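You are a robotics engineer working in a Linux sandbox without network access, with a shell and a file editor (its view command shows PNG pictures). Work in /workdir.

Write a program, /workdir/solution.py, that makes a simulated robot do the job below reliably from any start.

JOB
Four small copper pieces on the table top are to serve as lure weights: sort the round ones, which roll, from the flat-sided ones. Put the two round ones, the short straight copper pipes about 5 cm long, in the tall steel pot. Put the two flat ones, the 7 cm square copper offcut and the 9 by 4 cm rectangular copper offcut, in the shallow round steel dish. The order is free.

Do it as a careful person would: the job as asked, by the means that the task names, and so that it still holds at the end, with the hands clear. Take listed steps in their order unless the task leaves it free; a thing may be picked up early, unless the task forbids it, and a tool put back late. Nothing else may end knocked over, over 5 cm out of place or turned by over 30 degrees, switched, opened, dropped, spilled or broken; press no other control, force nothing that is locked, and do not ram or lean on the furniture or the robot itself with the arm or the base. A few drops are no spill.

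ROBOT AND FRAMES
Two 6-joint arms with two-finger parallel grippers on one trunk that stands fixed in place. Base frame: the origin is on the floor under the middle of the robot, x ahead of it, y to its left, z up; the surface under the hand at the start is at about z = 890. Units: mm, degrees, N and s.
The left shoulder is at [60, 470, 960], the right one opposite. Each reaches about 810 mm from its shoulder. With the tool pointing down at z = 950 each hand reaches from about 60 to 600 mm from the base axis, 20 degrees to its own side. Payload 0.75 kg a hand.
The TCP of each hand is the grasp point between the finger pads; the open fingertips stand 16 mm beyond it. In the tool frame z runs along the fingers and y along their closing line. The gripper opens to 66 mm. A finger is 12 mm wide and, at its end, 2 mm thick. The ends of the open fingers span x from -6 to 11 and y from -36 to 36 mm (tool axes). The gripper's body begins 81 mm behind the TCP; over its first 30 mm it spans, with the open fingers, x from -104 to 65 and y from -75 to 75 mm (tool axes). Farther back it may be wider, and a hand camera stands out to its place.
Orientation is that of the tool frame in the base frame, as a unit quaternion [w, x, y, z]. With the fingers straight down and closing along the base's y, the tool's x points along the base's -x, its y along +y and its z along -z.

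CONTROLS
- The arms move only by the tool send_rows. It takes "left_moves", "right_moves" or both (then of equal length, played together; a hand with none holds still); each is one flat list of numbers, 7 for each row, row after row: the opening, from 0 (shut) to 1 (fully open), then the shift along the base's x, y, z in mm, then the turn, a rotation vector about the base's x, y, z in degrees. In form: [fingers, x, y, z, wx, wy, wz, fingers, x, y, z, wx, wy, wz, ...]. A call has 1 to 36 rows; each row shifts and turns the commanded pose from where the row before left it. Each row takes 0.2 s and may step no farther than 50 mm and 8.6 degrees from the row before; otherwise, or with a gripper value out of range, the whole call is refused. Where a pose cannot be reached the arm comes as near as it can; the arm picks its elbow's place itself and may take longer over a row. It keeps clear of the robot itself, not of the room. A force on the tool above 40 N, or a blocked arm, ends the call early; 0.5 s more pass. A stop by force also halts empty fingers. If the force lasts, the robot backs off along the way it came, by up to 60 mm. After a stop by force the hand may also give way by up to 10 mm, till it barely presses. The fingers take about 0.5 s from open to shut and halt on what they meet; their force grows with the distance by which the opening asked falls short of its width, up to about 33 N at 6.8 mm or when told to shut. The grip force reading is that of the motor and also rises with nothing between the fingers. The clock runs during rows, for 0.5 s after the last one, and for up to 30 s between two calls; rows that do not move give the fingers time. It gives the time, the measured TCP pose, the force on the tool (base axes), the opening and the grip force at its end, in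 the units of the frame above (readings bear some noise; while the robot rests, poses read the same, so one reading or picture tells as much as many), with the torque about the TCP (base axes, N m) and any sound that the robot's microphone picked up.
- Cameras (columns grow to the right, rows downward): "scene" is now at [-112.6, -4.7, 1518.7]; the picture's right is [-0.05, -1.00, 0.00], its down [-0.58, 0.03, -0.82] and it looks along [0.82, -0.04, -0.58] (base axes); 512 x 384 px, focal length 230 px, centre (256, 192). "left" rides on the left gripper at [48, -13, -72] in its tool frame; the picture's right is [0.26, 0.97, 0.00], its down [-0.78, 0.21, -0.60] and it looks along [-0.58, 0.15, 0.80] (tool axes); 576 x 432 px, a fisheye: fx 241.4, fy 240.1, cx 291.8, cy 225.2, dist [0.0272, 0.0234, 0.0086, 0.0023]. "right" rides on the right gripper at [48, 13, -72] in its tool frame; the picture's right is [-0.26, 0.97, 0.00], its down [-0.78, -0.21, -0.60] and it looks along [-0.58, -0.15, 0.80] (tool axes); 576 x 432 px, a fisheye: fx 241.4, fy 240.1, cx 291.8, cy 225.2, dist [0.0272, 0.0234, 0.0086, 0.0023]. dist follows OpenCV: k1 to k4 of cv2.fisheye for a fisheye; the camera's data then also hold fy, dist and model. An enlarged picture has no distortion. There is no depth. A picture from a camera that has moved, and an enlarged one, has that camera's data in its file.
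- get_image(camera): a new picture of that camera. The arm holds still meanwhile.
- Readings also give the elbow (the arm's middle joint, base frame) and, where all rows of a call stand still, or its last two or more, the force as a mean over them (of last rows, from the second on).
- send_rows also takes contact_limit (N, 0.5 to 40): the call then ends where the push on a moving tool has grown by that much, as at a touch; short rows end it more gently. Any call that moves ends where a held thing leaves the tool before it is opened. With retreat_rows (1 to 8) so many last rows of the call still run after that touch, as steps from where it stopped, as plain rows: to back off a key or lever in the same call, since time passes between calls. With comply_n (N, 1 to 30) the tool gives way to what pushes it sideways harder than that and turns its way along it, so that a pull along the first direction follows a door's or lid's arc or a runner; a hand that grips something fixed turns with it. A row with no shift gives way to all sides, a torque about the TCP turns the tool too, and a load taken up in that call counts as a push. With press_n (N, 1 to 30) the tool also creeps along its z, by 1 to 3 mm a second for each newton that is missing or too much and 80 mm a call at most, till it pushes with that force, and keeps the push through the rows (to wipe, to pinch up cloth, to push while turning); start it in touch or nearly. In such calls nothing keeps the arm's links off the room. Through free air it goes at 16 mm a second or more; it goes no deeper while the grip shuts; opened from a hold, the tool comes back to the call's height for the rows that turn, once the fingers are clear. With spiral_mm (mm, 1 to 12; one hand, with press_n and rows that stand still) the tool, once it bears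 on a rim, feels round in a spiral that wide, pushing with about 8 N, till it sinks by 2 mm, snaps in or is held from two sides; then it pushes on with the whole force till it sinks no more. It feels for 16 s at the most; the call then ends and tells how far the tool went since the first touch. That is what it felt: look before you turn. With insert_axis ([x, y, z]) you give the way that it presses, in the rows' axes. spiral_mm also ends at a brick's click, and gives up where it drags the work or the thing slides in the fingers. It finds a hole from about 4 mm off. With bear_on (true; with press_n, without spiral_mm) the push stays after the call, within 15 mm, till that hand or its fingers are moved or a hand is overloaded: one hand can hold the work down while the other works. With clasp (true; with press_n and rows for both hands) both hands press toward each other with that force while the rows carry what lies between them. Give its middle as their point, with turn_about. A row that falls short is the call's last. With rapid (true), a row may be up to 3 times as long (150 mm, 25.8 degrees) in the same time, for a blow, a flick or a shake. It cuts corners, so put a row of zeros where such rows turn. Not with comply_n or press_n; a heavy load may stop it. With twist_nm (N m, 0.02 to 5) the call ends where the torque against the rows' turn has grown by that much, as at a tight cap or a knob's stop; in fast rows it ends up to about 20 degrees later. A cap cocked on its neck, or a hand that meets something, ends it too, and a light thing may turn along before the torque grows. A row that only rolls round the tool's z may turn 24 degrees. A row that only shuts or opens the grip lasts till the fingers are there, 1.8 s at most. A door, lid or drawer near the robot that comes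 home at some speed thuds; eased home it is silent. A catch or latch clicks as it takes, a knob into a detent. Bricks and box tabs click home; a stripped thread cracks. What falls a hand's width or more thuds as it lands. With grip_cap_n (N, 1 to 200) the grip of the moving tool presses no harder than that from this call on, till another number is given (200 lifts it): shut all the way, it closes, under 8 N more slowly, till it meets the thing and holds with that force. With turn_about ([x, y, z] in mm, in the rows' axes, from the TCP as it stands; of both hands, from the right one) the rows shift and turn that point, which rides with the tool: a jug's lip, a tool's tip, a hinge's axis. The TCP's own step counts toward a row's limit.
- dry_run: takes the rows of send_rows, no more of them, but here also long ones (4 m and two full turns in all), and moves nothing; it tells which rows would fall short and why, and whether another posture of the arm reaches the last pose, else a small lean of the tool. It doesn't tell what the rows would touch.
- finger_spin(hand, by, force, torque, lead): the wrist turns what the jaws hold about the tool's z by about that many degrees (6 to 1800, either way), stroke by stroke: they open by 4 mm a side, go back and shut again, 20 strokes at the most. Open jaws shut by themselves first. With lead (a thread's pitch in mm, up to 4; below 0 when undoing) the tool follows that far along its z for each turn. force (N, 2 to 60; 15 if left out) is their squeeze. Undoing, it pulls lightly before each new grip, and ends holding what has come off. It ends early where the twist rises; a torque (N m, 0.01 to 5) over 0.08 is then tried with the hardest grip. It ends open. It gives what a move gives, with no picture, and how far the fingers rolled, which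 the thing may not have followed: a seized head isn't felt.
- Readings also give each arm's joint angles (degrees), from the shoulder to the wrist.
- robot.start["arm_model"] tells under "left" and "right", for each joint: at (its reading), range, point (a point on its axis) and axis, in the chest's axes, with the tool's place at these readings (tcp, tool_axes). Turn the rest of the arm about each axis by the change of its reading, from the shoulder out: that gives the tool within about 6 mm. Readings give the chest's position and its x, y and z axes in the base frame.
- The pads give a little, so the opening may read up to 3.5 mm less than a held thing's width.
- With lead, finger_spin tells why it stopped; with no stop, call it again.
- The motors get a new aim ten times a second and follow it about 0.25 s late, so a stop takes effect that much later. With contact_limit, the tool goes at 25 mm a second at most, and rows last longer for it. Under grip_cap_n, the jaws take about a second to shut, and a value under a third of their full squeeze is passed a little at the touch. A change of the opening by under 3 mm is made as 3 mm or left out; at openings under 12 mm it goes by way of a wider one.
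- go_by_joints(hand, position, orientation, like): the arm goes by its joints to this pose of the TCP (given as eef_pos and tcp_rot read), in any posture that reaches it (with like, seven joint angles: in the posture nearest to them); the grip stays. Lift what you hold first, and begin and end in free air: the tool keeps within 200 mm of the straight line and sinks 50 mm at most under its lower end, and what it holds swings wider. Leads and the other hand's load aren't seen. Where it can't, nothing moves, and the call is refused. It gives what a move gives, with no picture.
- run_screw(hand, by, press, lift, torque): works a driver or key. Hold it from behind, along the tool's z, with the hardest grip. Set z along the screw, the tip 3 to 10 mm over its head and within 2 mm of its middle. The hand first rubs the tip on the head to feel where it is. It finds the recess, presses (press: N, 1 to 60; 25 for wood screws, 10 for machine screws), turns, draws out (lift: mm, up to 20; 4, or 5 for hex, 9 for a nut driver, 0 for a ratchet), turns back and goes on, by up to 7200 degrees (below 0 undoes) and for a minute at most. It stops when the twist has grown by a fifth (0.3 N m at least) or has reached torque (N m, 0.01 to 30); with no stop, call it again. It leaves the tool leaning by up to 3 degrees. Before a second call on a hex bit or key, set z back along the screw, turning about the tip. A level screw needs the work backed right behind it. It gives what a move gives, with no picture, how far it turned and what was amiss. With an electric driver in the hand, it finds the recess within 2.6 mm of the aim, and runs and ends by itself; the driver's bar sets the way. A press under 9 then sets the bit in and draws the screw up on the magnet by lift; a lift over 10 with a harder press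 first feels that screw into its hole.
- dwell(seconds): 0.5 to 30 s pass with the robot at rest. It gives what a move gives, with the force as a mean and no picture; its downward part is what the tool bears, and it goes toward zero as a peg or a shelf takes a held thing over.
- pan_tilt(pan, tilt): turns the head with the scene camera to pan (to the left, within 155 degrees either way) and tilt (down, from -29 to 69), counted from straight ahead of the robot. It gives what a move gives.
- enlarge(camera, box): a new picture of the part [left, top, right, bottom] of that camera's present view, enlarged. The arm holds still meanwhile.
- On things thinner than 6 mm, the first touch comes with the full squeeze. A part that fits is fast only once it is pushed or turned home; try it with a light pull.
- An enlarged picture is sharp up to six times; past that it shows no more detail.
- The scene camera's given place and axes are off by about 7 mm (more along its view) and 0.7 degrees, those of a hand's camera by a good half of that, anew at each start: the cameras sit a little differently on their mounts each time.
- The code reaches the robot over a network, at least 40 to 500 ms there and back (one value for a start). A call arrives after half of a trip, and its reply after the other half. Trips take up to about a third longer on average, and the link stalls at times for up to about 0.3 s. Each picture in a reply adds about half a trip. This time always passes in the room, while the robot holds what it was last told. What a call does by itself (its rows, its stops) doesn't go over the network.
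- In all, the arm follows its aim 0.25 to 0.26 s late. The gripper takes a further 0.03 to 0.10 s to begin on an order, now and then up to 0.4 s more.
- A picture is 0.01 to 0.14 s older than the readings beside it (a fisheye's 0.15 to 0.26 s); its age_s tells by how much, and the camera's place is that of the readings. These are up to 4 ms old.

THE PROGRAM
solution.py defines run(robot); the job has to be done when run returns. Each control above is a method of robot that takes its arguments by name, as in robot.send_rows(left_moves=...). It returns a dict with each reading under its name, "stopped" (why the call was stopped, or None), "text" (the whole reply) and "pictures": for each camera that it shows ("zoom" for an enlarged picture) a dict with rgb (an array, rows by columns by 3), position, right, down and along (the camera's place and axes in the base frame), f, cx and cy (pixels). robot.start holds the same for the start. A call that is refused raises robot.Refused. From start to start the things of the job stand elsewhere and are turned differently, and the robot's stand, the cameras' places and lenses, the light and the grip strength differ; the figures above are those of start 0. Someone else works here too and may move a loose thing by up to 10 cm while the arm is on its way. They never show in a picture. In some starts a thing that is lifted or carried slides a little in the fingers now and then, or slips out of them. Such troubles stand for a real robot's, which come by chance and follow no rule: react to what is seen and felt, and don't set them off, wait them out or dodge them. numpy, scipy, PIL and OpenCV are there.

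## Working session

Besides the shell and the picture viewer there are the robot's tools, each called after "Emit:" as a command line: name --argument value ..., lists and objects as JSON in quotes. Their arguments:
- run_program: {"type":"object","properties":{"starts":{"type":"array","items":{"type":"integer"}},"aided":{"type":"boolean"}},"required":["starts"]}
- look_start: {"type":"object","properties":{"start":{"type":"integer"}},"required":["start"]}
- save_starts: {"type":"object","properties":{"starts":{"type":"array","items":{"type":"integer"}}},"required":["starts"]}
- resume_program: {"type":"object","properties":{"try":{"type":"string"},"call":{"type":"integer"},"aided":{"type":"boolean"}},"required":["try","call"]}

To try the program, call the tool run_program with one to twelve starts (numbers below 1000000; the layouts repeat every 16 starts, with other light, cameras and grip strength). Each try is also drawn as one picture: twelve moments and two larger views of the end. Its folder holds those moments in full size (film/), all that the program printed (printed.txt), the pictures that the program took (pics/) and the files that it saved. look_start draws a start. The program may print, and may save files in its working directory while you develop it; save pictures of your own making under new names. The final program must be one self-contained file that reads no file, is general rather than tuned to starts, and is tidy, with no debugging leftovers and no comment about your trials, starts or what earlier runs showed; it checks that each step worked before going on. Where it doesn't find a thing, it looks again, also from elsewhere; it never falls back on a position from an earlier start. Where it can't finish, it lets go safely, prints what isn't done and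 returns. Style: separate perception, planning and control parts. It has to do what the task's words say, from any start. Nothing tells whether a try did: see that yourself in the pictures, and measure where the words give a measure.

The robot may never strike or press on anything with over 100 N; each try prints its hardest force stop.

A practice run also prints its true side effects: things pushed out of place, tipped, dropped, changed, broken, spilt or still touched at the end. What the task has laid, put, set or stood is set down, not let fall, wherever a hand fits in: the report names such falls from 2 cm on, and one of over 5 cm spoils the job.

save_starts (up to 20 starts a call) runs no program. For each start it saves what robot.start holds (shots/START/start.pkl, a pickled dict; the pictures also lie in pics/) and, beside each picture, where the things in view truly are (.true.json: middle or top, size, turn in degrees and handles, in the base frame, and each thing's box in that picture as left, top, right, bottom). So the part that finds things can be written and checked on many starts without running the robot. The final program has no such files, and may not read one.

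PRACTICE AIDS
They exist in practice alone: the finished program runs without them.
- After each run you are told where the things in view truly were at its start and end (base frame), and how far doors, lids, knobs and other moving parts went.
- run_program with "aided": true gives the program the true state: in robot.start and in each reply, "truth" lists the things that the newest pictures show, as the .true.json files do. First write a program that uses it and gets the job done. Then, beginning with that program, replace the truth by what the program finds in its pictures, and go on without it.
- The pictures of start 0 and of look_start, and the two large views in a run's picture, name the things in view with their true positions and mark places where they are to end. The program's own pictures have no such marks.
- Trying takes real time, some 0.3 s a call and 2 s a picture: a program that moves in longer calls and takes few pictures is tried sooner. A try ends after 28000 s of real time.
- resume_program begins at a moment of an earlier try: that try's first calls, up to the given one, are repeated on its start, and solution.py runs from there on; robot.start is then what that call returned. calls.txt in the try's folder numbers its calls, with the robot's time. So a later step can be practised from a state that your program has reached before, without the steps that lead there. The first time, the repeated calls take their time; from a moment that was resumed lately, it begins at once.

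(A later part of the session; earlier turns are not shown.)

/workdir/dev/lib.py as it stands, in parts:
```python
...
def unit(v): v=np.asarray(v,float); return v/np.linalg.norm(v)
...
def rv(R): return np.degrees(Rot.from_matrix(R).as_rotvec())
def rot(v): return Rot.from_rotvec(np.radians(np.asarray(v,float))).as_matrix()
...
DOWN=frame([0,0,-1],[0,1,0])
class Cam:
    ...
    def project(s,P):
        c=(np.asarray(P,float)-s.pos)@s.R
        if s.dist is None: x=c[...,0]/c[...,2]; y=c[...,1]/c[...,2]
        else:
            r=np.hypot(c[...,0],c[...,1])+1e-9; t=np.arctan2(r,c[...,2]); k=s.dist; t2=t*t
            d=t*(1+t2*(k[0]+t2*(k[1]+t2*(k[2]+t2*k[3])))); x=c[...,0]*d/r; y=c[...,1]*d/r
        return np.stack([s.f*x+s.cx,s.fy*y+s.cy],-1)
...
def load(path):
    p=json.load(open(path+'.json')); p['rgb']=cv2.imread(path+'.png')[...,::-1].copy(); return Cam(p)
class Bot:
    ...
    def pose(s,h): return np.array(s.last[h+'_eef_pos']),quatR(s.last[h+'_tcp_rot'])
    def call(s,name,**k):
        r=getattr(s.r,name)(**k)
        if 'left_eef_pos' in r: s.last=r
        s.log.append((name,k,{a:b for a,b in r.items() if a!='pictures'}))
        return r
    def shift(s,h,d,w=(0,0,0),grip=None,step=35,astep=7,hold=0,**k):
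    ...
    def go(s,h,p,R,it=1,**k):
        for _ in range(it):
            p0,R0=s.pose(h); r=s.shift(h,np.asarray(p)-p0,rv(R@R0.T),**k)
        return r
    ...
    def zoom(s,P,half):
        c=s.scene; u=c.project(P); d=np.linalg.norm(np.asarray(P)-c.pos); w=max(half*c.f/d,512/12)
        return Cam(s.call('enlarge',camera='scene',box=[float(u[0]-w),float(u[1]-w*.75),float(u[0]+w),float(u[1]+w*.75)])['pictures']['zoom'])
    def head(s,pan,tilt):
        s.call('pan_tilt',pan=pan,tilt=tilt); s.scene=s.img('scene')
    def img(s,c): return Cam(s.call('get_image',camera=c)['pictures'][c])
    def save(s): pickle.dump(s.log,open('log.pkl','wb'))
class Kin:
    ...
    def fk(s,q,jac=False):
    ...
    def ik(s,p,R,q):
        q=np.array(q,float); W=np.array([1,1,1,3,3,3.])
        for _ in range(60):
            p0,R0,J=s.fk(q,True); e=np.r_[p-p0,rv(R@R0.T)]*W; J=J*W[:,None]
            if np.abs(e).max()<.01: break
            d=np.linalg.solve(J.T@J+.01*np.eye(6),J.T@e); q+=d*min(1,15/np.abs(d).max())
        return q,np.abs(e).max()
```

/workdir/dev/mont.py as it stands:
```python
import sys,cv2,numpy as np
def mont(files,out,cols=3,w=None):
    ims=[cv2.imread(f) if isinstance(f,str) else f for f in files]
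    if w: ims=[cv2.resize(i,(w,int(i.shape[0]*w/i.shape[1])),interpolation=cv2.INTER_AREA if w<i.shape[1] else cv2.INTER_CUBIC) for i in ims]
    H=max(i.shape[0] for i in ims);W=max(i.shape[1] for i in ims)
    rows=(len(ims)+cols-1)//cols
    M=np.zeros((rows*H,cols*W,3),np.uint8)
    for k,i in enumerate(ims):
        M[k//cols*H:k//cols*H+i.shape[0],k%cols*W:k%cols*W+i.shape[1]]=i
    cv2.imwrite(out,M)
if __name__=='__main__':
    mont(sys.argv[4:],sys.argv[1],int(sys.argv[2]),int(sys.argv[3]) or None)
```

Emit:
run_program --starts '[0,5,10]' --aided true

```text
start 0: the program ran to its end; ended at 99 s after 79 calls; force stops 0; side effects: none; picture: runs/005_start0/film.png
truly, at the start (base frame, mm): short copper pipe middle [413.0, 125.0, 930.0], turned -162.0 degrees; steel quench pot middle [614.0, -32.0, 948.0], turned -146.0 degrees; short copper pipe middle [363.0, 8.0, 930.0], turned 77.0 degrees; copper offcut middle [363.0, 18.0, 922.0], turned 167.0 degrees; dish top [430.0, -176.0, 904.0], turned -90.0 degrees; copper offcut middle [404.0, 120.0, 922.0], turned -162.0 degrees; firebrick middle [390.0, 44.0, 906.0], turned -90.0 degrees; steel parts dish middle [430.0, -176.0, 911.0], turned -90.0 degrees
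truly, at the end (base frame, mm): short copper pipe middle [413.0, 125.0, 930.0], turned -162.0 degrees; steel quench pot middle [614.0, -32.0, 948.0], turned -146.0 degrees; short copper pipe middle [363.0, 8.0, 930.0], turned 77.0 degrees; copper offcut middle [363.0, 18.0, 922.0], turned 167.0 degrees; dish top [430.0, -176.0, 904.0], turned -90.0 degrees; copper offcut middle [404.0, 120.0, 922.0], turned -162.0 degrees; wooden mallet middle [410.0, -396.0, 920.0], turned -86.0 degrees; steel parts dish middle [430.0, -176.0, 911.0], turned -90.0 degrees
truly, parts that move: first bend of the curved copper strip turns from 0 (shut) to 70 (open) degrees: 0 at the start, 0 to 0 on the way, 0 at the end; second bend of the curved copper strip turns from 0 (shut) to 70 (open) degrees: 0 at the start, 0 to 0 on the way, 0 at the end; sixth bend of the curved copper strip turns from 0 (shut) to 70 (open) degrees: 0 at the start, 0 to 0 on the way, 0 at the end; fifth bend of the curved copper strip turns from 0 (shut) to 70 (open) degrees: 0 at the start, 0 to 0 on the way, 0 at the end; fourth bend of the curved copper strip turns from 0 (shut) to 70 (open) degrees: 0 at the start, 0 to 0 on the way, 0 at the end; third bend of the curved copper strip turns from 0 (shut) to 70 (open) degrees: 0 at the start, 0 to 0 on the way, 0 at the end
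right [56. 31. 52. -0. 88. 56.] delta [ 0.07  1.43  0.67  0.21  0.25 -0.07]
right [53. 39. 45. -0. 97. 92.] delta [0.12 1.41 0.74 0.27 0.26 0.29]
right [62. 38. 51. -4. 56. 44.] delta [-0.02  1.15  0.15  0.5  -0.18 -0.24]
right [ 79.  23.  85. -65.  67. 175.] delta [ 0.16  1.11  0.29  0.2  -0.    0.63]
left [50. 14. 77.  0. 78. 50.] delta [0.13 1.44 1.07 0.42 0.69 0.03]
left [46. 25. 68.  0. 88. 87.] delta [0.25 1.26 0.66 0.21 0.54 0.35]
left [58. 20. 80. -5. 45. 41.] delta [0.17 1.37 0.78 0.28 0.55 0.27]

start 5: the program ran to its end; ended at 83 s after 79 calls; force stops 0; side effects: none; picture: runs/005_start5/film.png
truly, at the start (base frame, mm): short copper pipe middle [340.0, 95.0, 930.0], turned -121.0 degrees; steel quench pot middle [514.0, 76.0, 948.0], turned -87.0 degrees; short copper pipe middle [327.0, -8.0, 930.0], turned -76.0 degrees; copper offcut middle [332.0, -17.0, 922.0], turned 14.0 degrees; dish top [366.0, -180.0, 904.0], turned -90.0 degrees; copper offcut middle [337.0, 85.0, 922.0], turned -121.0 degrees; firebrick middle [326.0, 40.0, 906.0], turned -90.0 degrees; steel parts dish middle [366.0, -180.0, 911.0], turned -90.0 degrees
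truly, at the end (base frame, mm): short copper pipe middle [340.0, 95.0, 930.0], turned -121.0 degrees; steel quench pot middle [514.0, 76.0, 948.0], turned -87.0 degrees; short copper pipe middle [327.0, -8.0, 930.0], turned -76.0 degrees; copper offcut middle [332.0, -17.0, 922.0], turned 14.0 degrees; dish top [366.0, -180.0, 904.0], turned -90.0 degrees; copper offcut middle [337.0, 85.0, 922.0], turned -121.0 degrees; wooden mallet middle [346.0, -400.0, 920.0], turned -86.0 degrees; steel parts dish middle [366.0, -180.0, 911.0], turned -90.0 degrees
truly, parts that move: first bend of the curved copper strip turns from 0 (shut) to 70 (open) degrees: 0 at the start, 0 to 0 on the way, 0 at the end; fifth bend of the curved copper strip turns from 0 (shut) to 70 (open) degrees: 0 at the start, 0 to 0 on the way, 0 at the end; fourth bend of the curved copper strip turns from 0 (shut) to 70 (open) degrees: 0 at the start, 0 to 0 on the way, 0 at the end; third bend of the curved copper strip turns from 0 (shut) to 70 (open) degrees: 0 at the start, 0 to 0 on the way, 0 at the end; second bend of the curved copper strip turns from 0 (shut) to 70 (open) degrees: 0 at the start, 0 to 0 on the way, 0 at the end
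right [62. 21. 67. -0. 82. 62.] delta [0.23 1.47 1.06 0.37 0.42 0.18]
right [58. 32. 57.  0. 92. 99.] delta [ 0.23  0.96  0.05  0.26 -0.06  0.04]
right [67. 29. 65. -4. 50. 49.] delta [0.32 1.39 0.7  0.18 0.31 0.33]
right [ 86.  19.  91. -66.  68. 175.] delta [ 0.11  1.25  0.6   0.23 -0.09  0.37]
left [57.  7. 87.  0. 75. 57.] delta [0.33 1.22 0.68 0.36 0.46 0.34]
left [53. 17. 81.  0. 83. 93.] delta [0.2  1.54 1.07 0.34 0.61 0.18]
left [64. 15. 88. -5. 42. 47.] delta [0.22 1.32 0.55 0.19 0.14 0.27]

start 10: the program ran to its end; ended at 104 s after 79 calls; force stops 1, the hardest at 40 N; side effects: none; picture: runs/005_start10/film.png
truly, at the start (base frame, mm): short copper pipe middle [377.0, 147.0, 930.0], turned -159.0 degrees; steel quench pot middle [678.0, 140.0, 948.0], turned -178.0 degrees; short copper pipe middle [388.0, 86.0, 930.0], turned -69.0 degrees; copper offcut middle [394.0, 77.0, 922.0], turned 21.0 degrees; dish top [430.0, -61.0, 904.0], turned -90.0 degrees; copper offcut middle [368.0, 142.0, 922.0], turned -159.0 degrees; wooden mallet middle [410.0, -281.0, 920.0], turned -86.0 degrees; firebrick middle [390.0, 159.0, 906.0], turned -90.0 degrees; red igniter button middle [703.0, -502.0, 1233.0], slid to -0.0 (shut 0.0, open 4.0); steel parts dish middle [430.0, -61.0, 911.0], turned -90.0 degrees; propane torch middle [705.0, -507.0, 1071.0], turned -160.0 degrees; torch gas valve middle [729.0, -575.0, 1181.0], turned to 0.0 degrees (shut 0.0, open 180.0)
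truly, at the end (base frame, mm): short copper pipe middle [377.0, 147.0, 930.0], turned -159.0 degrees; steel quench pot middle [678.0, 140.0, 948.0], turned -178.0 degrees; short copper pipe middle [388.0, 86.0, 930.0], turned -69.0 degrees; copper offcut middle [394.0, 77.0, 922.0], turned 21.0 degrees; dish top [430.0, -61.0, 904.0], turned -90.0 degrees; copper offcut middle [368.0, 142.0, 922.0], turned -159.0 degrees; wooden mallet middle [410.0, -281.0, 920.0], turned -86.0 degrees; firebrick middle [390.0, 159.0, 906.0], turned -90.0 degrees; third bend of the curved copper strip middle [608.0, 431.0, 890.0], turned to 0.0 degrees (shut 0.0, open 70.0); second bend of the curved copper strip middle [604.0, 477.0, 890.0], turned to 0.0 degrees (shut 0.0, open 70.0)
truly, parts that move: red igniter button slides from 0 (shut) to 4 (open) mm: -0 at the start, -0 to -0 on the way, -0 at the end; torch gas valve turns from 0 (shut) to 180 (open) degrees: 0 at the start, 0 to 0 on the way, 0 at the end; third bend of the curved copper strip turns from 0 (shut) to 70 (open) degrees: 0 at the start, 0 to 0 on the way, 0 at the end; second bend of the curved copper strip turns from 0 (shut) to 70 (open) degrees: 0 at the start, 0 to 0 on the way, 0 at the end; sixth bend of the curved copper strip turns from 0 (shut) to 70 (open) degrees: 0 at the start, 0 to 0 on the way, 0 at the end; fifth bend of the curved copper strip turns from 0 (shut) to 70 (open) degrees: 0 at the start, 0 to 0 on the way, 0 at the end; fourth bend of the curved copper strip turns from 0 (shut) to 70 (open) degrees: 0 at the start, 0 to 0 on the way, 0 at the end; first bend of the curved copper strip turns from 0 (shut) to 70 (open) degrees: 0 at the start, 0 to 0 on the way, 0 at the end
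right [62. 34. 46. -0. 90. 62.] delta [-0.07  1.41  0.87  0.35  0.5  -0.04]
right [58. 43. 40.  0. 99. 98.] delta [-0.03  1.86  1.1   0.4   0.93  0.04]
right [67. 43. 44. -4. 59. 48.] delta [0.17 1.58 0.84 0.25 0.45 0.13]
STOP stopped in row 2 (right hand): the force on the tool passed its limit at 40 N (the readings are from after the stop); the commanded pose is now the measured one
right [ 84.  52.  36. -61.  88. 173.] delta [0.11 1.52 0.45 0.37 0.41 1.26]
left [38. -1. 98.  1. 73. 38.] delta [0.35 1.18 0.72 0.38 0.47 0.17]
left [35. 10. 91. -0. 80. 75.] delta [0.11 1.31 0.71 0.39 0.37 0.01]
left [ 52.   3. 104.  -8.  38.  37.] delta [ 0.3   1.    0.48 -0.05  0.4   0.48]
```

```bash
cd /workdir; cat > dev/t4.py <<'EOF'
from lib import *
from mont import mont
import sys
D=pickle.load(open(f'../runs/005_start{sys.argv[1]}/D.pkl','rb'))
out=[]
for d in D:
    c=d['cam']; im=c.rgb[...,::-1].copy(); B=d['B']
    C=np.array([[-57,-114.5,0],[57,-114.5,0],[57,114.5,0],[-57,114.5,0]])+B
    for a,b in zip(C,np.roll(C,1,0)):
        uv=c.project(a+np.linspace(0,1,30)[:,None]*(b-a))
        for u in uv: cv2.circle(im,(int(u[0]),int(u[1])),1,(0,255,0),-1)
    out.append(im)
mont([out[i] for i in (0,2,3,5,6,8,10,11,12,14,15,17)],'a.png',4,480)
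EOF
cd dev; python3 t4.py 5
```

```text
(no output)
```

View /workdir/dev/a.png

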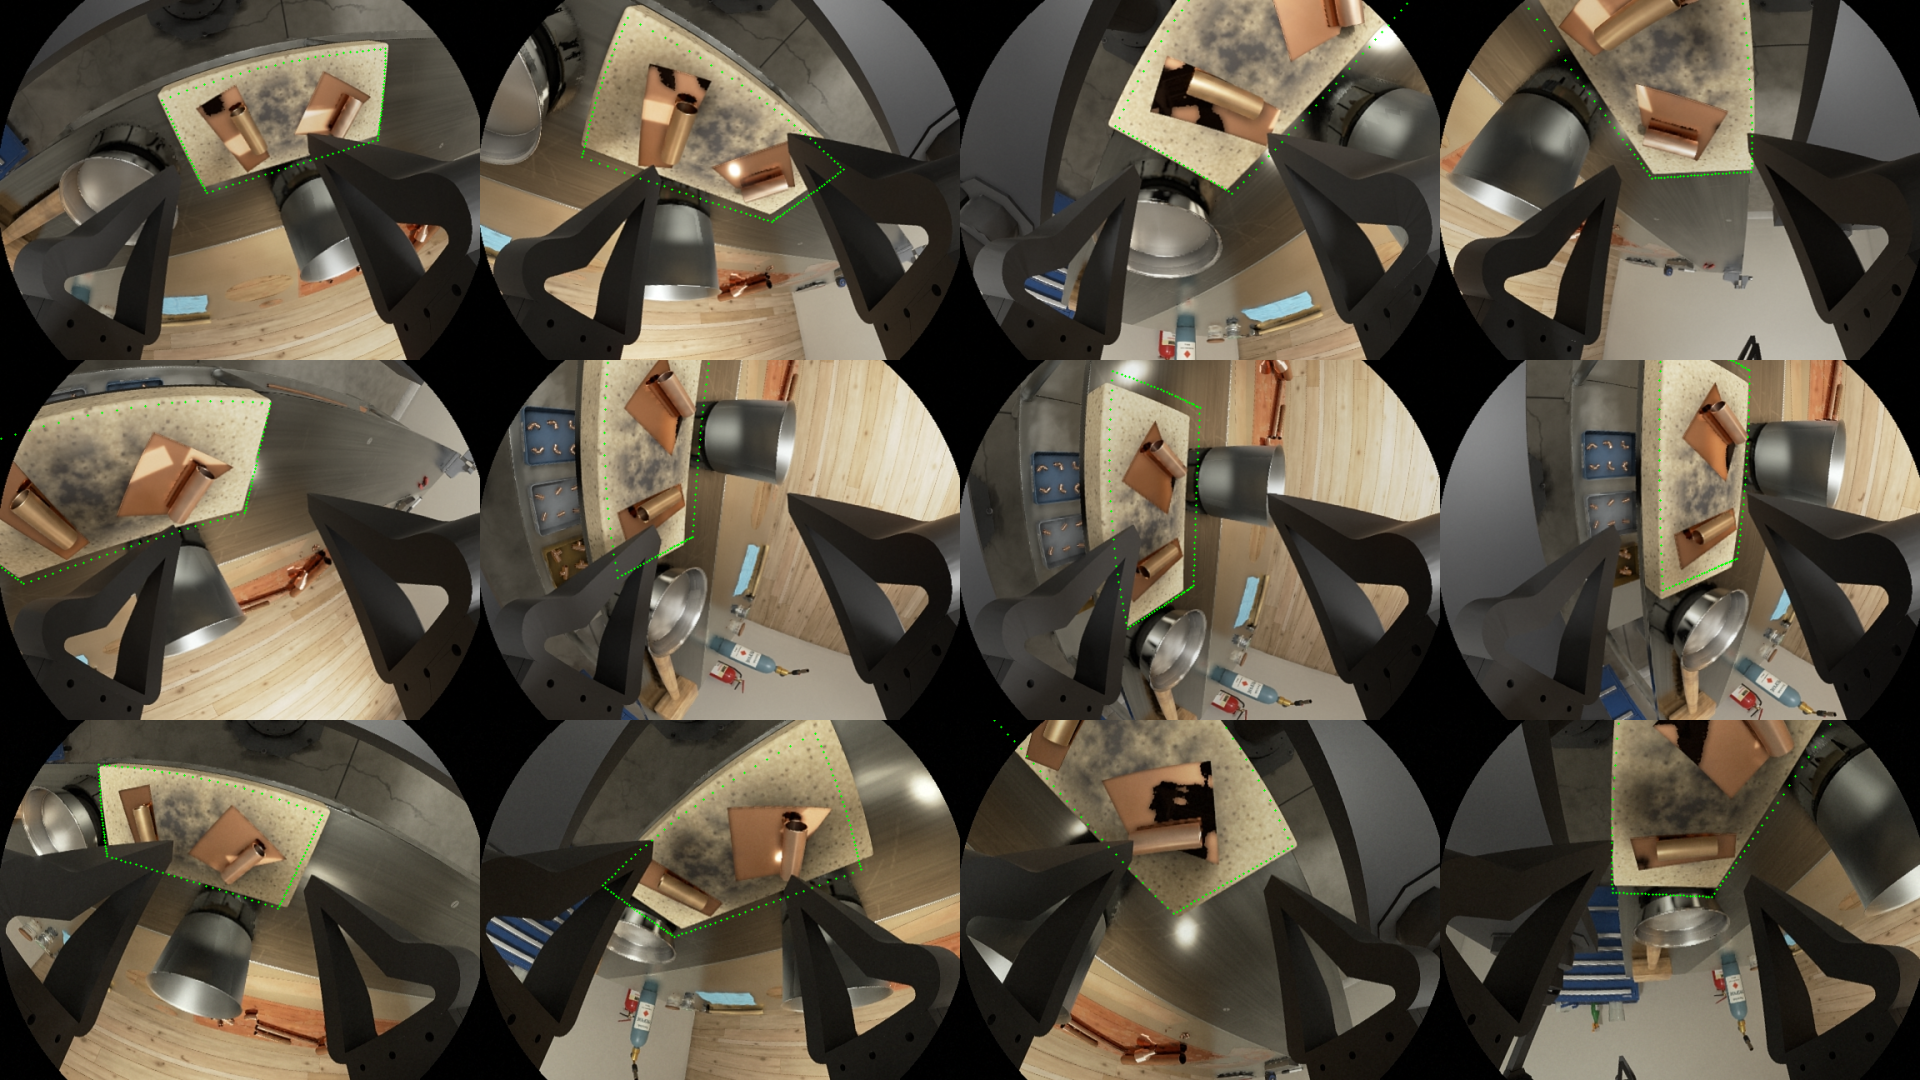

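```bash
cd /workdir; cat > dev/reg.py <<'EOF'
from lib import *
from scipy.optimize import least_squares
import copy
def moved(c,v,pivot):
    n=copy.copy(c); R=rot(v[3:]); n.R=R@c.R; n.pos=pivot+R@(c.pos-pivot)+v[:3]; return n
def sample(img,uv):
    uv=np.asarray(uv,np.float32); sh=uv.shape[:-1]
    u=uv.reshape(-1,sh[-1],2) if uv.ndim>2 else uv[None]
    o=cv2.remap(img,u[...,0].copy(),u[...,1].copy(),cv2.INTER_LINEAR,borderMode=cv2.BORDER_CONSTANT)
    return o.reshape(sh+img.shape[2:])
def brick_edges(B,yaw,cam):
    ex=np.array([np.cos(yaw),np.sin(yaw),0]); ey=np.array([-ex[1],ex[0],0])
    P=[];N=[]
    for n,t,d,l in((ex,ey,114.5,57),(-ex,ey,114.5,57),(ey,ex,57,114.5),(-ey,ex,57,114.5)):
        s=np.arange(-l+6,l-5,3.)
        vis=(cam.pos-(B+n*d))@n>20
        P.append(B+n*d+s[:,None]*t-[0,0,31 if vis else 1]); N.append(np.tile(n,(len(s),1)))
    return np.vstack(P),np.vstack(N)
def fit_scene(cam,B,yaw):
    g=cv2.GaussianBlur(np.log(cam.rgb.astype(np.float32)[...,:2].mean(-1)+15),(0,0),1.)
    # coarse shift
    P,N=brick_edges(B,yaw,cam); u=cam.project(P); n=cam.project(P+N)-u
    t=cam.project(P+np.cross(N,[0,0,1]))-u; nn=np.stack([t[:,1],-t[:,0]],-1); nn/=np.linalg.norm(nn,axis=1,keepdims=True); nn*=np.sign((nn*n).sum(1))[:,None]
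    S=np.stack(np.meshgrid(np.arange(-45,46,2),np.arange(-45,46,2)),-1).reshape(-1,1,2)
    sc=np.clip(sample(g,u+S-4*nn)-sample(g,u+S+4*nn),-.5,.5).mean(1); sh=S[sc.argmax(),0]
    d=np.linalg.norm(B-cam.pos); v=np.r_[-cam.R[:,:2]@sh*d/cam.f,0,0,0]
    for w in (10,5,3):
        c=moved(cam,v,B); u=c.project(P); o=np.arange(-w,w+.01,.25)
        pr=sample(g,u[:,None]+(o[None,:,None]-1)*nn[:,None])-sample(g,u[:,None]+(o[None,:,None]+1)*nn[:,None])
        k=pr.argmax(1); ok=pr.max(1)>.15; tg=u+o[k,None]*nn
        f=lambda v:np.r_[((moved(cam,v,B).project(P)-tg)*nn).sum(1)[ok],v[3:]/.7*2]
        r=least_squares(f,v,loss='cauchy',f_scale=.7); v=r.x
    return moved(cam,v,B),v,np.median(np.abs(r.fun)),ok.mean()
RES=.5
def grid(B,yaw,m=0,res=RES):
    ex=np.array([np.cos(yaw),np.sin(yaw),0]); ey=np.array([-ex[1],ex[0],0])
    a=np.arange(-114.5-m,114.5+m+.01,res); b=np.arange(-57-m,57+m+.01,res)
    return B+a[None,:,None]*ex+b[:,None,None]*ey
def band(im,s1,s2):
    g=np.log(im.astype(np.float32)[...,1]+10)
    a=cv2.GaussianBlur(g,(0,0),s1); d=a-cv2.GaussianBlur(g,(0,0),s2)
    return d/np.sqrt(cv2.GaussianBlur(d*d,(0,0),s2*1.5)+.008**2)
def register(cam,pivot,ref,B,yaw,dbg=False):
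    v=np.zeros(6)
    for res,half,srch,s1,s2,fs in((1.,20,26,1.2,5,3),(1.,14,10,.8,3,1.5),(.5,20,6,1,4,.7)):
        m=srch*res; G=grid(B,yaw,m,res); c=moved(cam,v,pivot)
        A=band(sample(ref.rgb,ref.project(G)),s1,s2); im=sample(c.rgb,c.project(G)); H=band(im,s1,s2)
        P=[];Q=[];W=[]
        for i in np.linspace(srch+half+2,G.shape[0]-srch-half-3,7).astype(int):
            for j in np.linspace(srch+half+2,G.shape[1]-srch-half-3,14).astype(int):
                r=cv2.matchTemplate(H[i-half-srch:i+half+srch+1,j-half-srch:j+half+srch+1],A[i-half:i+half+1,j-half:j+half+1],cv2.TM_CCOEFF_NORMED)
                a,b=np.unravel_index(r.argmax(),r.shape)
                if r[a,b]<.3 or min(a,b)==0 or max(a,b)==2*srch: continue
                da=.5*(r[a-1,b]-r[a+1,b])/(r[a-1,b]-2*r[a,b]+r[a+1,b]); db=.5*(r[a,b-1]-r[a,b+1])/(r[a,b-1]-2*r[a,b]+r[a,b+1])
                P.append(G[i,j]); Q.append(G[i,j]+(G[1,0]-G[0,0])*(a+da-srch)+(G[0,1]-G[0,0])*(b+db-srch)); W.append(r[a,b])
        if len(P)<6: return None
        P=np.array(P); uv=c.project(np.array(Q)); W=np.array(W)
        f=lambda v:np.r_[((moved(cam,v,pivot).project(P)-uv)*W[:,None]).ravel(),v[:3]/15,v[3:]/5]
        for s in (fs*4,fs): v=least_squares(f,v,loss='cauchy',f_scale=s).x
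        e=np.linalg.norm(moved(cam,v,pivot).project(P)-uv,axis=1)
        if dbg: print('   ',len(P),(e<1.5*fs).sum(),np.median(W).round(2),v)
    return v,(e<1).sum(),len(e),np.median(e)
if __name__=='__main__':
    import sys,glob
    np.set_printoptions(precision=2)
    allr=[]
    for s in (0,5,10):
        D=pickle.load(open(f'../runs/005_start{s}/D.pkl','rb')); B=D[0]['B']; yaw=-np.pi/2
        z=load(sorted(glob.glob(f'../runs/005_start{s}/pics/*zoom.png'))[0][:-4])
        ref,v,e,ok=fit_scene(z,B,yaw); print('scene',v,e,ok)
        for d in D:
            p,R=d['p']; r=register(d['cam'],p,ref,B,yaw)
            if r is None: print(None); continue
            print(d['h'][0],d['q'].round(0),'dp',r[0][:3],'rot(tool)',r[0][3:]@R,r[1:3],round(r[3],2))
            allr.append(dict(s=s,h=d['h'],q=d['q'],p=p,R=R,v=r[0],n=r[1]))
    pickle.dump(allr,open('allr.pkl','wb'))
EOF
cd dev; time python3 reg.py
```

```text
scene [ 1.84 -0.49  7.08  0.36 -0.92  0.03] 0.24527821383365606 0.9814814814814815
r [56. 31. 52. -0. 88. 56.] dp [-3.18  1.14  2.02] rot(tool) [-1.26 -1.93 -3.46] (np.int64(66), 75) 0.26
r [57. 32. 50.  1. 89. 57.] dp [-1.97  1.54  1.51] rot(tool) [-1.2  -1.95 -3.45] (np.int64(66), 73) 0.26
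r [58. 31. 58.  0. 75.  7.] dp [-3.65  6.34  3.05] rot(tool) [ 0.07 -1.76 -3.25] (np.int64(64), 75) 0.34
r [53. 39. 45. -0. 97. 92.] dp [-3.02 -1.99  1.07] rot(tool) [-0.84 -1.06 -3.17] (np.int64(44), 53) 0.38
r [53. 39. 45.  1. 98. 93.] dp [-1.63 -1.11  1.  ] rot(tool) [-1.35 -1.03 -3.1 ] (np.int64(44), 54) 0.41
r [ 59.  34.  56.  -0.  65. -31.] dp [-6.17  6.41  5.39] rot(tool) [ 0.06 -1.43 -3.2 ] (np.int64(43), 55) 0.36
r [62. 38. 51. -4. 56. 44.] dp [-2.91  2.48  5.12] rot(tool) [-1.12 -1.81 -3.48] (np.int64(49), 61) 0.33
r [63. 39. 51. -3. 57. 45.] dp [-2.4   2.83  4.53] rot(tool) [-1.21 -1.64 -3.48] (np.int64(51), 67) 0.3
r [ 79.  23.  85. -65.  67. 175.] dp [-7.06 -2.33 -0.01] rot(tool) [-0.67 -0.5  -2.81] (np.int64(58), 66) 0.18
r [ 80.  24.  84. -64.  68. 175.] dp [-6.83 -2.26  0.  ] rot(tool) [-0.66 -0.37 -2.79] (np.int64(60), 69) 0.2
r [ 79.  28.  79. -58.  51. 174.] dp [-5.47 -2.95  0.37] rot(tool) [-0.76 -0.01 -2.84] (np.int64(74), 76) 0.18
r [ 75.  22.  82. -38.  58. 161.] dp [-5.72 -1.76  0.22] rot(tool) [-0.86 -0.11 -2.9 ] (np.int64(68), 80) 0.19
l [50. 14. 77.  0. 78. 50.] dp [ 0.97  5.18 -4.45] rot(tool) [-1.87  1.88  2.08] (np.int64(70), 79) 0.36
l [51. 15. 77.  1. 78. 51.] dp [ 2.09  5.57 -4.27] rot(tool) [-1.67  1.42  2.15] (np.int64(65), 72) 0.33
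l [52. 16. 83.  0. 66.  1.] dp [ 0.54  5.07 -6.36] rot(tool) [0.37 3.13 1.7 ] (np.int64(62), 69) 0.29
l [46. 25. 68.  0. 88. 87.] dp [ 2.55  6.02 -2.77] rot(tool) [-2.46  0.09  1.84] (np.int64(34), 45) 0.32
l [47. 25. 68.  1. 88. 87.] dp [ 3.01  6.9  -1.89] rot(tool) [-2.09 -0.3   1.85] (np.int64(37), 51) 0.39
l [ 54.  19.  82.  -1.  55. -36.] dp [ 1.3   6.11 -8.13] rot(tool) [2.75 2.9  1.66] (np.int64(36), 46) 0.34
l [58. 20. 80. -5. 45. 41.] dp [ 5.07  4.26 -9.43] rot(tool) [-1.7   2.13  2.34] (np.int64(58), 72) 0.45
l [59. 21. 80. -4. 45. 41.] dp [ 5.9   4.74 -8.75] rot(tool) [-1.5   2.04  2.2 ] (np.int64(57), 70) 0.41
scene [-4.57  4.4  16.39 -0.18 -0.48  0.6 ] 0.25334998618895577 0.9027777777777778
r [62. 21. 67. -0. 82. 62.] dp [ 2.32  1.93 -2.8 ] rot(tool) [ 0.33 -2.71 -0.75] (np.int64(71), 83) 0.17
r [63. 22. 66.  1. 83. 63.] dp [10.89 -0.59  0.99] rot(tool) [-0.21 -3.61 -0.73] (np.int64(70), 79) 0.15
r [63. 24. 72.  0. 70. 13.] dp [2.37 3.34 3.27] rot(tool) [ 1.15 -1.82 -0.97] (np.int64(59), 69) 0.14
r [58. 32. 57.  0. 92. 99.] dp [ 3.04  1.28 -2.63] rot(tool) [-0.87 -2.45 -0.45] (np.int64(46), 51) 0.22
r [ 59.  33.  56.   1.  93. 100.] dp [10.24 -2.08  0.51] rot(tool) [-2.07 -2.86 -0.37] (np.int64(46), 54) 0.23
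r [ 65.  26.  69.  -1.  59. -25.] dp [1.53 3.05 3.28] rot(tool) [ 0.52  0.37 -1.32] (np.int64(53), 60) 0.21
r [67. 29. 65. -4. 50. 49.] dp [ 0.53  3.76 -1.48] rot(tool) [ 1.14 -1.65 -1.73] (np.int64(59), 67) 0.23
r [68. 30. 66. -3. 51. 50.] dp [4.84 4.92 3.89] rot(tool) [ 0.17 -2.49 -2.11] (np.int64(59), 70) 0.25
r [ 86.  19.  91. -66.  68. 175.] dp [-1.66  8.04  5.71] rot(tool) [-2.56  0.81 -1.13] (np.int64(55), 61) 0.13
r [ 87.  20.  90. -64.  69. 176.] dp [ 5.88  5.22 11.63] rot(tool) [-3.25  0.95 -1.28] (np.int64(55), 63) 0.16
r [ 85.  23.  84. -61.  60. 176.] dp [-0.54  4.99  7.1 ] rot(tool) [-2.57  0.54 -1.55] (np.int64(72), 79) 0.14
r [ 83.  18.  88. -41.  60. 169.] dp [-1.94  8.86 -2.33] rot(tool) [-2.05  0.29 -1.96] (np.int64(76), 82) 0.13
l [57.  7. 87.  0. 75. 57.] dp [ 3.88 -3.16 -5.82] rot(tool) [ 0.84 -0.84  2.15] (np.int64(70), 75) 0.14
l [57.  8. 87.  1. 76. 57.] dp [11.59  0.23 -0.53] rot(tool) [ 1.69 -2.12  2.2 ] (np.int64(67), 71) 0.14
l [59. 10. 92.  0. 63.  8.] dp [ 4.3  -9.88  1.49] rot(tool) [ 0.07 -2.    1.82] (np.int64(75), 80) 0.2
l [53. 17. 81.  0. 83. 93.] dp [ 0.17  0.8  -5.9 ] rot(tool) [ 1.63 -0.19  2.27] (np.int64(49), 54) 0.23
l [53. 17. 81.  1. 83. 94.] dp [ 7.04  5.77 -3.48] rot(tool) [ 2.5  -0.61  1.91] (np.int64(46), 51) 0.21
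l [ 61.  12.  91.  -0.  52. -30.] dp [  0.08 -11.78   1.67] rot(tool) [-0.54 -0.69  1.69] (np.int64(50), 56) 0.2
l [64. 15. 88. -5. 42. 47.] dp [ 3.62 -5.63 -2.45] rot(tool) [ 0.38 -1.01  2.38] (np.int64(54), 66) 0.28
l [65. 16. 88. -4. 43. 48.] dp [11.71 -2.59  5.42] rot(tool) [ 0.74 -2.56  3.07] (np.int64(55), 65) 0.31
scene [-1.78 -8.57 12.9   0.08 -0.22 -1.24] 0.2436412823170973 1.0
None
None
r [63. 40. 44.  1. 81. 12.] dp [  4.92 -10.12  -7.32] rot(tool) [-2.45 -2.61 -2.47] (np.int64(5), 10) 1.11
r [58. 43. 40.  0. 99. 98.] dp [ 44.33  24.07 -79.51] rot(tool) [-17.16  16.02 -10.76] (np.int64(2), 7) 2.05
None
r [ 64.  43.  45.  -0.  70. -27.] dp [ 12.25 -15.89  -0.96] rot(tool) [-1.19 -0.74 -4.5 ] (np.int64(1), 6) 1.16
r [67. 43. 44. -4. 59. 48.] dp [  6.22 -33.06   9.39] rot(tool) [-10.45   7.85   1.51] (np.int64(4), 12) 1.61
r [67. 43. 43. -2. 60. 48.] dp [ -0.47 -29.34 -15.19] rot(tool) [-5.15 -6.66 -4.96] (np.int64(3), 13) 1.87
r [ 84.  52.  36. -61.  88. 173.] dp [  6.52 -16.63  -3.01] rot(tool) [-0.22 -3.94  6.11] (np.int64(36), 48) 0.38
r [ 85.  55.  35. -60.  89. 173.] dp [ 19.1  -39.43  29.46] rot(tool) [16.04 12.86  5.46] (np.int64(4), 18) 1.82
r [ 82.  46.  46. -51.  62. 162.] dp [ 11.58 -15.21  -5.82] rot(tool) [ 0.49 -3.63  6.27] (np.int64(76), 86) 0.14
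r [ 78.  45.  42. -35.  73. 153.] dp [  8.64 -55.82   7.25] rot(tool) [ 1.48 19.61  0.63] (np.int64(3), 12) 1.51
l [38. -1. 98.  1. 73. 38.] dp [-8.15 -6.06 10.7 ] rot(tool) [ 4.04  0.56 -4.23] (np.int64(75), 83) 0.11
l [39. -1. 97.  1. 74. 39.] dp [-7.95 -6.12 10.8 ] rot(tool) [ 4.11  0.4  -4.12] (np.int64(74), 79) 0.12
l [ 42.   0. 104.   1.  61.  -9.] dp [-9.27 -2.52  9.59] rot(tool) [ 2.39 -2.7  -4.84] (np.int64(67), 69) 0.13
l [35. 10. 91. -0. 80. 75.] dp [-3.9  -9.07  8.98] rot(tool) [ 2.88  3.31 -3.78] (np.int64(59), 61) 0.14
l [36. 10. 91.  1. 80. 76.] dp [-3.56 -8.81  9.39] rot(tool) [ 2.98  3.17 -3.75] (np.int64(59), 61) 0.14
l [ 45.   2. 104.  -0.  49. -45.] dp [-7.05  2.    8.92] rot(tool) [-0.18 -3.28 -5.32] (np.int64(43), 46) 0.21
l [ 52.   3. 104.  -8.  38.  37.] dp [-10.28  -1.6   11.03] rot(tool) [ 2.54 -0.8  -5.6 ] (np.int64(64), 77) 0.2
l [ 52.   4. 104.  -7.  38.  37.] dp [-9.53 -1.57 10.34] rot(tool) [ 2.6  -0.72 -5.58] (np.int64(68), 77) 0.18
real	0m6.198s
user	0m6.109s
sys	0m0.273s
```

```bash
cd /workdir; cat > solution.py <<'EOF'
import sys; sys.path.insert(0,'/workdir/dev')
from lib import *
np.set_printoptions(precision=2)
def run(robot):
    b=Bot(robot); b.head(0,50)
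    T={t['name']:t for t in b.log[-1][2]['truth']}
    B=np.array(T['firebrick']['centre']); B[2]=922
    park={'left':[250,430,1150],'right':[250,-430,1150]}
    for h in park: b.go(h,park[h],DOWN)
    b.scene=b.img('scene')
    b.zoom(B,130)
    D=[]
    h='right'
    K=Kin(robot.start,h); S=K.pt[1]
    def qm(): return K.ik(*b.pose(h),np.array(b.last[h+'_joint angles'])[K.J])[0]
    out=unit((B-S)*[1,1,0]); side=np.cross([0,0,1],out)
    b.go(h,B+[-10,-40,110],rot(-side*15)@DOWN,it=2)
    qc=qm(); cur=K.fk(qc)
    for j in range(6):
        dl=[.2,1.3,.7,.3,.4,.3][j]; sc=[1,1,1,2,2,2][j]
        for d in [-1.5*sc,2*sc+dl,-2*dl-.3*sc,-.3*sc,-.3*sc,-.3*sc,-.5*sc,-.5*sc,2*dl+.3*sc,.3*sc,.3*sc,.3*sc,.5*sc]:
            qc[j]+=d; nx=K.fk(qc); b.shift(h,nx[0]-cur[0],rv(nx[1]@cur[1].T),hold=2); cur=nx
            c=b.img(h); D.append(dict(h=h,j=j,cam=c,p=b.pose(h),q=qm(),qc=qc.copy(),B=B))
    for h,sg in (('right',-1),('left',1)):
        b.go(h,B+[-30,0,50],rot([-sg*15,0,0])@DOWN)
        for g in (1,.5,0):
            b.shift(h,[0,0,0],grip=g); b.img(h); b.call('enlarge',camera=h,box=[160,100,420,260]); print(b.last[h+'_gripper_width'])
        b.go(h,B+[-30,sg*200,200],DOWN)
    pickle.dump(D,open('D.pkl','wb'))
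    b.save()
EOF
```

```text
(no output)
```

Emit:
run_program --starts '[5]' --aided true

```text
start 5: the program ran to its end; ended at 122 s after 186 calls; force stops 0; side effects: none; picture: runs/006_start5/film.png
truly, at the start (base frame, mm): short copper pipe middle [340.0, 95.0, 930.0], turned -121.0 degrees; steel quench pot middle [514.0, 76.0, 948.0], turned -87.0 degrees; short copper pipe middle [327.0, -8.0, 930.0], turned -76.0 degrees; copper offcut middle [332.0, -17.0, 922.0], turned 14.0 degrees; dish top [366.0, -180.0, 904.0], turned -90.0 degrees; copper offcut middle [337.0, 85.0, 922.0], turned -121.0 degrees; firebrick middle [326.0, 40.0, 906.0], turned -90.0 degrees; steel parts dish middle [366.0, -180.0, 911.0], turned -90.0 degrees
truly, at the end (base frame, mm): short copper pipe middle [340.0, 95.0, 930.0], turned -121.0 degrees; steel quench pot middle [514.0, 76.0, 948.0], turned -87.0 degrees; short copper pipe middle [327.0, -8.0, 930.0], turned -76.0 degrees; copper offcut middle [332.0, -17.0, 922.0], turned 14.0 degrees; dish top [366.0, -180.0, 904.0], turned -90.0 degrees; copper offcut middle [337.0, 85.0, 922.0], turned -121.0 degrees; steel parts dish middle [366.0, -180.0, 911.0], turned -90.0 degrees; firebrick middle [326.0, 40.0, 906.0], turned -90.0 degrees; wooden mallet middle [346.0, -400.0, 920.0], turned -86.0 degrees; third bend of the curved copper strip middle [608.0, 281.0, 890.0], turned to 0.0 degrees (shut 0.0, open 70.0); curved copper strip middle [614.0, 236.0, 890.0], turned -90.0 degrees; second bend of the curved copper strip middle [604.0, 327.0, 890.0], turned to 0.0 degrees (shut 0.0, open 70.0); fourth bend of the curved copper strip middle [624.0, 192.0, 890.0], turned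 to 0.0 degrees (shut 0.0, open 70.0); first bend of the curved copper strip middle [603.0, 372.0, 890.0], turned to 0.0 degrees (shut 0.0, open 70.0)
truly, parts that move: first bend of the curved copper strip turns from 0 (shut) to 70 (open) degrees: 0 at the start, 0 to 0 on the way, 0 at the end; fifth bend of the curved copper strip turns from 0 (shut) to 70 (open) degrees: 0 at the start, 0 to 0 on the way, 0 at the end; fourth bend of the curved copper strip turns from 0 (shut) to 70 (open) degrees: 0 at the start, 0 to 0 on the way, 0 at the end; third bend of the curved copper strip turns from 0 (shut) to 70 (open) degrees: 0 at the start, 0 to 0 on the way, 0 at the end; second bend of the curved copper strip turns from 0 (shut) to 70 (open) degrees: 0 at the start, 0 to 0 on the way, 0 at the end
66.0
33.0
0.0
66.0
33.0
0.0
```

```bash
cd /workdir/dev; cat > t5.py <<'EOF'
from reg import *
import glob
from mont import mont
np.set_printoptions(precision=2)
run=sorted(glob.glob('../runs/*_start5'))[-1]
D=pickle.load(open(run+'/D.pkl','rb')); B=D[0]['B']; yaw=-np.pi/2
Z=sorted(glob.glob(run+'/pics/*zoom.png'))
ref,v,e,ok=fit_scene(load(Z[0][:-4]),B,yaw)
K=Kin(pickle.load(open('../shots/5/start.pkl','rb')),'right')
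for d in D:
    p,R=d['p']; v=register(d['cam'],p,ref,B,yaw)[0]
    d['qt']=K.ik(p+v[:3],rot(v[3:])@R,d['q'])[0]
for j in range(6):
    E=[d for d in D if d['j']==j]
    print(j,'cmd ',np.array([d['qc'][j]-E[0]['q'][j] for d in E]))
    print(j,'meas',np.array([d['q'][j]-E[0]['q'][j] for d in E]))
    print(j,'t-m ',np.array([d['qt'][j]-d['q'][j] for d in E]))
    print('   spread',np.ptp([d['qt']-d['q'] for d in E],axis=0))
mont(Z[1:],'a.png',3,0)
EOF
python3 t5.py
```

```text
0 cmd  [-0.18  2.02  1.32  1.02  0.72  0.42 -0.08 -0.58  0.12  0.42  0.72  1.02  1.52]
0 meas [ 0.    1.73  1.45  1.2   0.88  0.38 -0.   -0.6  -0.18  0.11  0.53  0.8   1.23]
0 t-m  [0.95 0.98 0.99 0.95 0.93 0.92 0.94 0.97 0.94 0.97 0.94 0.94 0.94]
   spread [0.07 0.13 0.27 0.1  0.19 0.11]
1 cmd  [-2.02  1.28 -1.62 -1.92 -2.22 -2.52 -3.02 -3.52 -0.62 -0.32 -0.02  0.28  0.78]
1 meas [ 0.    1.12  0.64  0.46  0.07 -0.41 -1.01 -1.36 -0.54 -0.58  0.01  0.25  0.87]
1 t-m  [0.41 0.45 0.49 0.42 0.52 0.44 0.48 0.49 0.39 0.42 0.48 0.45 0.51]
   spread [0.1  0.13 0.17 0.12 0.11 0.12]
2 cmd  [ 0.22  2.92  1.22  0.92  0.62  0.32 -0.18 -0.68  1.02  1.32  1.62  1.92  2.42]
2 meas [ 0.    2.65  0.8   0.36  0.04 -0.06 -0.26 -0.95  0.18  0.65  0.74  1.32  2.19]
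2 t-m  [-0.24 -0.28 -0.15 -0.01 -0.07 -0.14 -0.19 -0.22 -0.16 -0.23 -0.05 -0.25 -0.08]
   spread [0.05 0.17 0.27 0.1  0.14 0.07]
3 cmd  [-0.64  3.66  2.46  1.86  1.26  0.66 -0.34 -1.34 -0.14  0.46  1.06  1.66  2.66]
3 meas [ 0.    3.64  2.97  2.31  1.69  1.43  0.1  -0.99  0.03  0.61  1.19  1.85  2.7 ]
3 t-m  [-2.52 -2.76 -2.71 -2.68 -2.7  -2.73 -2.68 -2.69 -2.73 -2.77 -2.74 -2.67 -2.68]
   spread [0.07 0.07 0.19 0.25 0.16 0.07]
4 cmd  [-0.25  4.15  2.75  2.15  1.55  0.95 -0.05 -1.05  0.35  0.95  1.55  2.15  3.15]
4 meas [ 0.    3.79  2.63  2.33  1.55  0.56 -0.02 -0.46  0.13  1.04  0.99  1.96  2.78]
4 t-m  [-1.29 -1.28 -1.32 -1.24 -1.25 -1.28 -1.28 -1.21 -1.31 -1.29 -1.44 -1.3  -1.37]
   spread [0.09 0.15 0.24 0.14 0.24 0.09]
5 cmd  [ 0.19  4.49  3.29  2.69  2.09  1.49  0.49 -0.51  0.69  1.29  1.89  2.49  3.49]
5 meas [ 0.    4.15  3.25  2.43  2.16  1.28  0.33 -0.75  0.05  0.37  1.15  2.12  3.01]
5 t-m  [0.57 0.6  0.61 0.69 0.59 0.58 0.6  0.59 0.61 0.58 0.52 0.61 0.6 ]
   spread [0.07 0.11 0.21 0.19 0.29 0.17]
```

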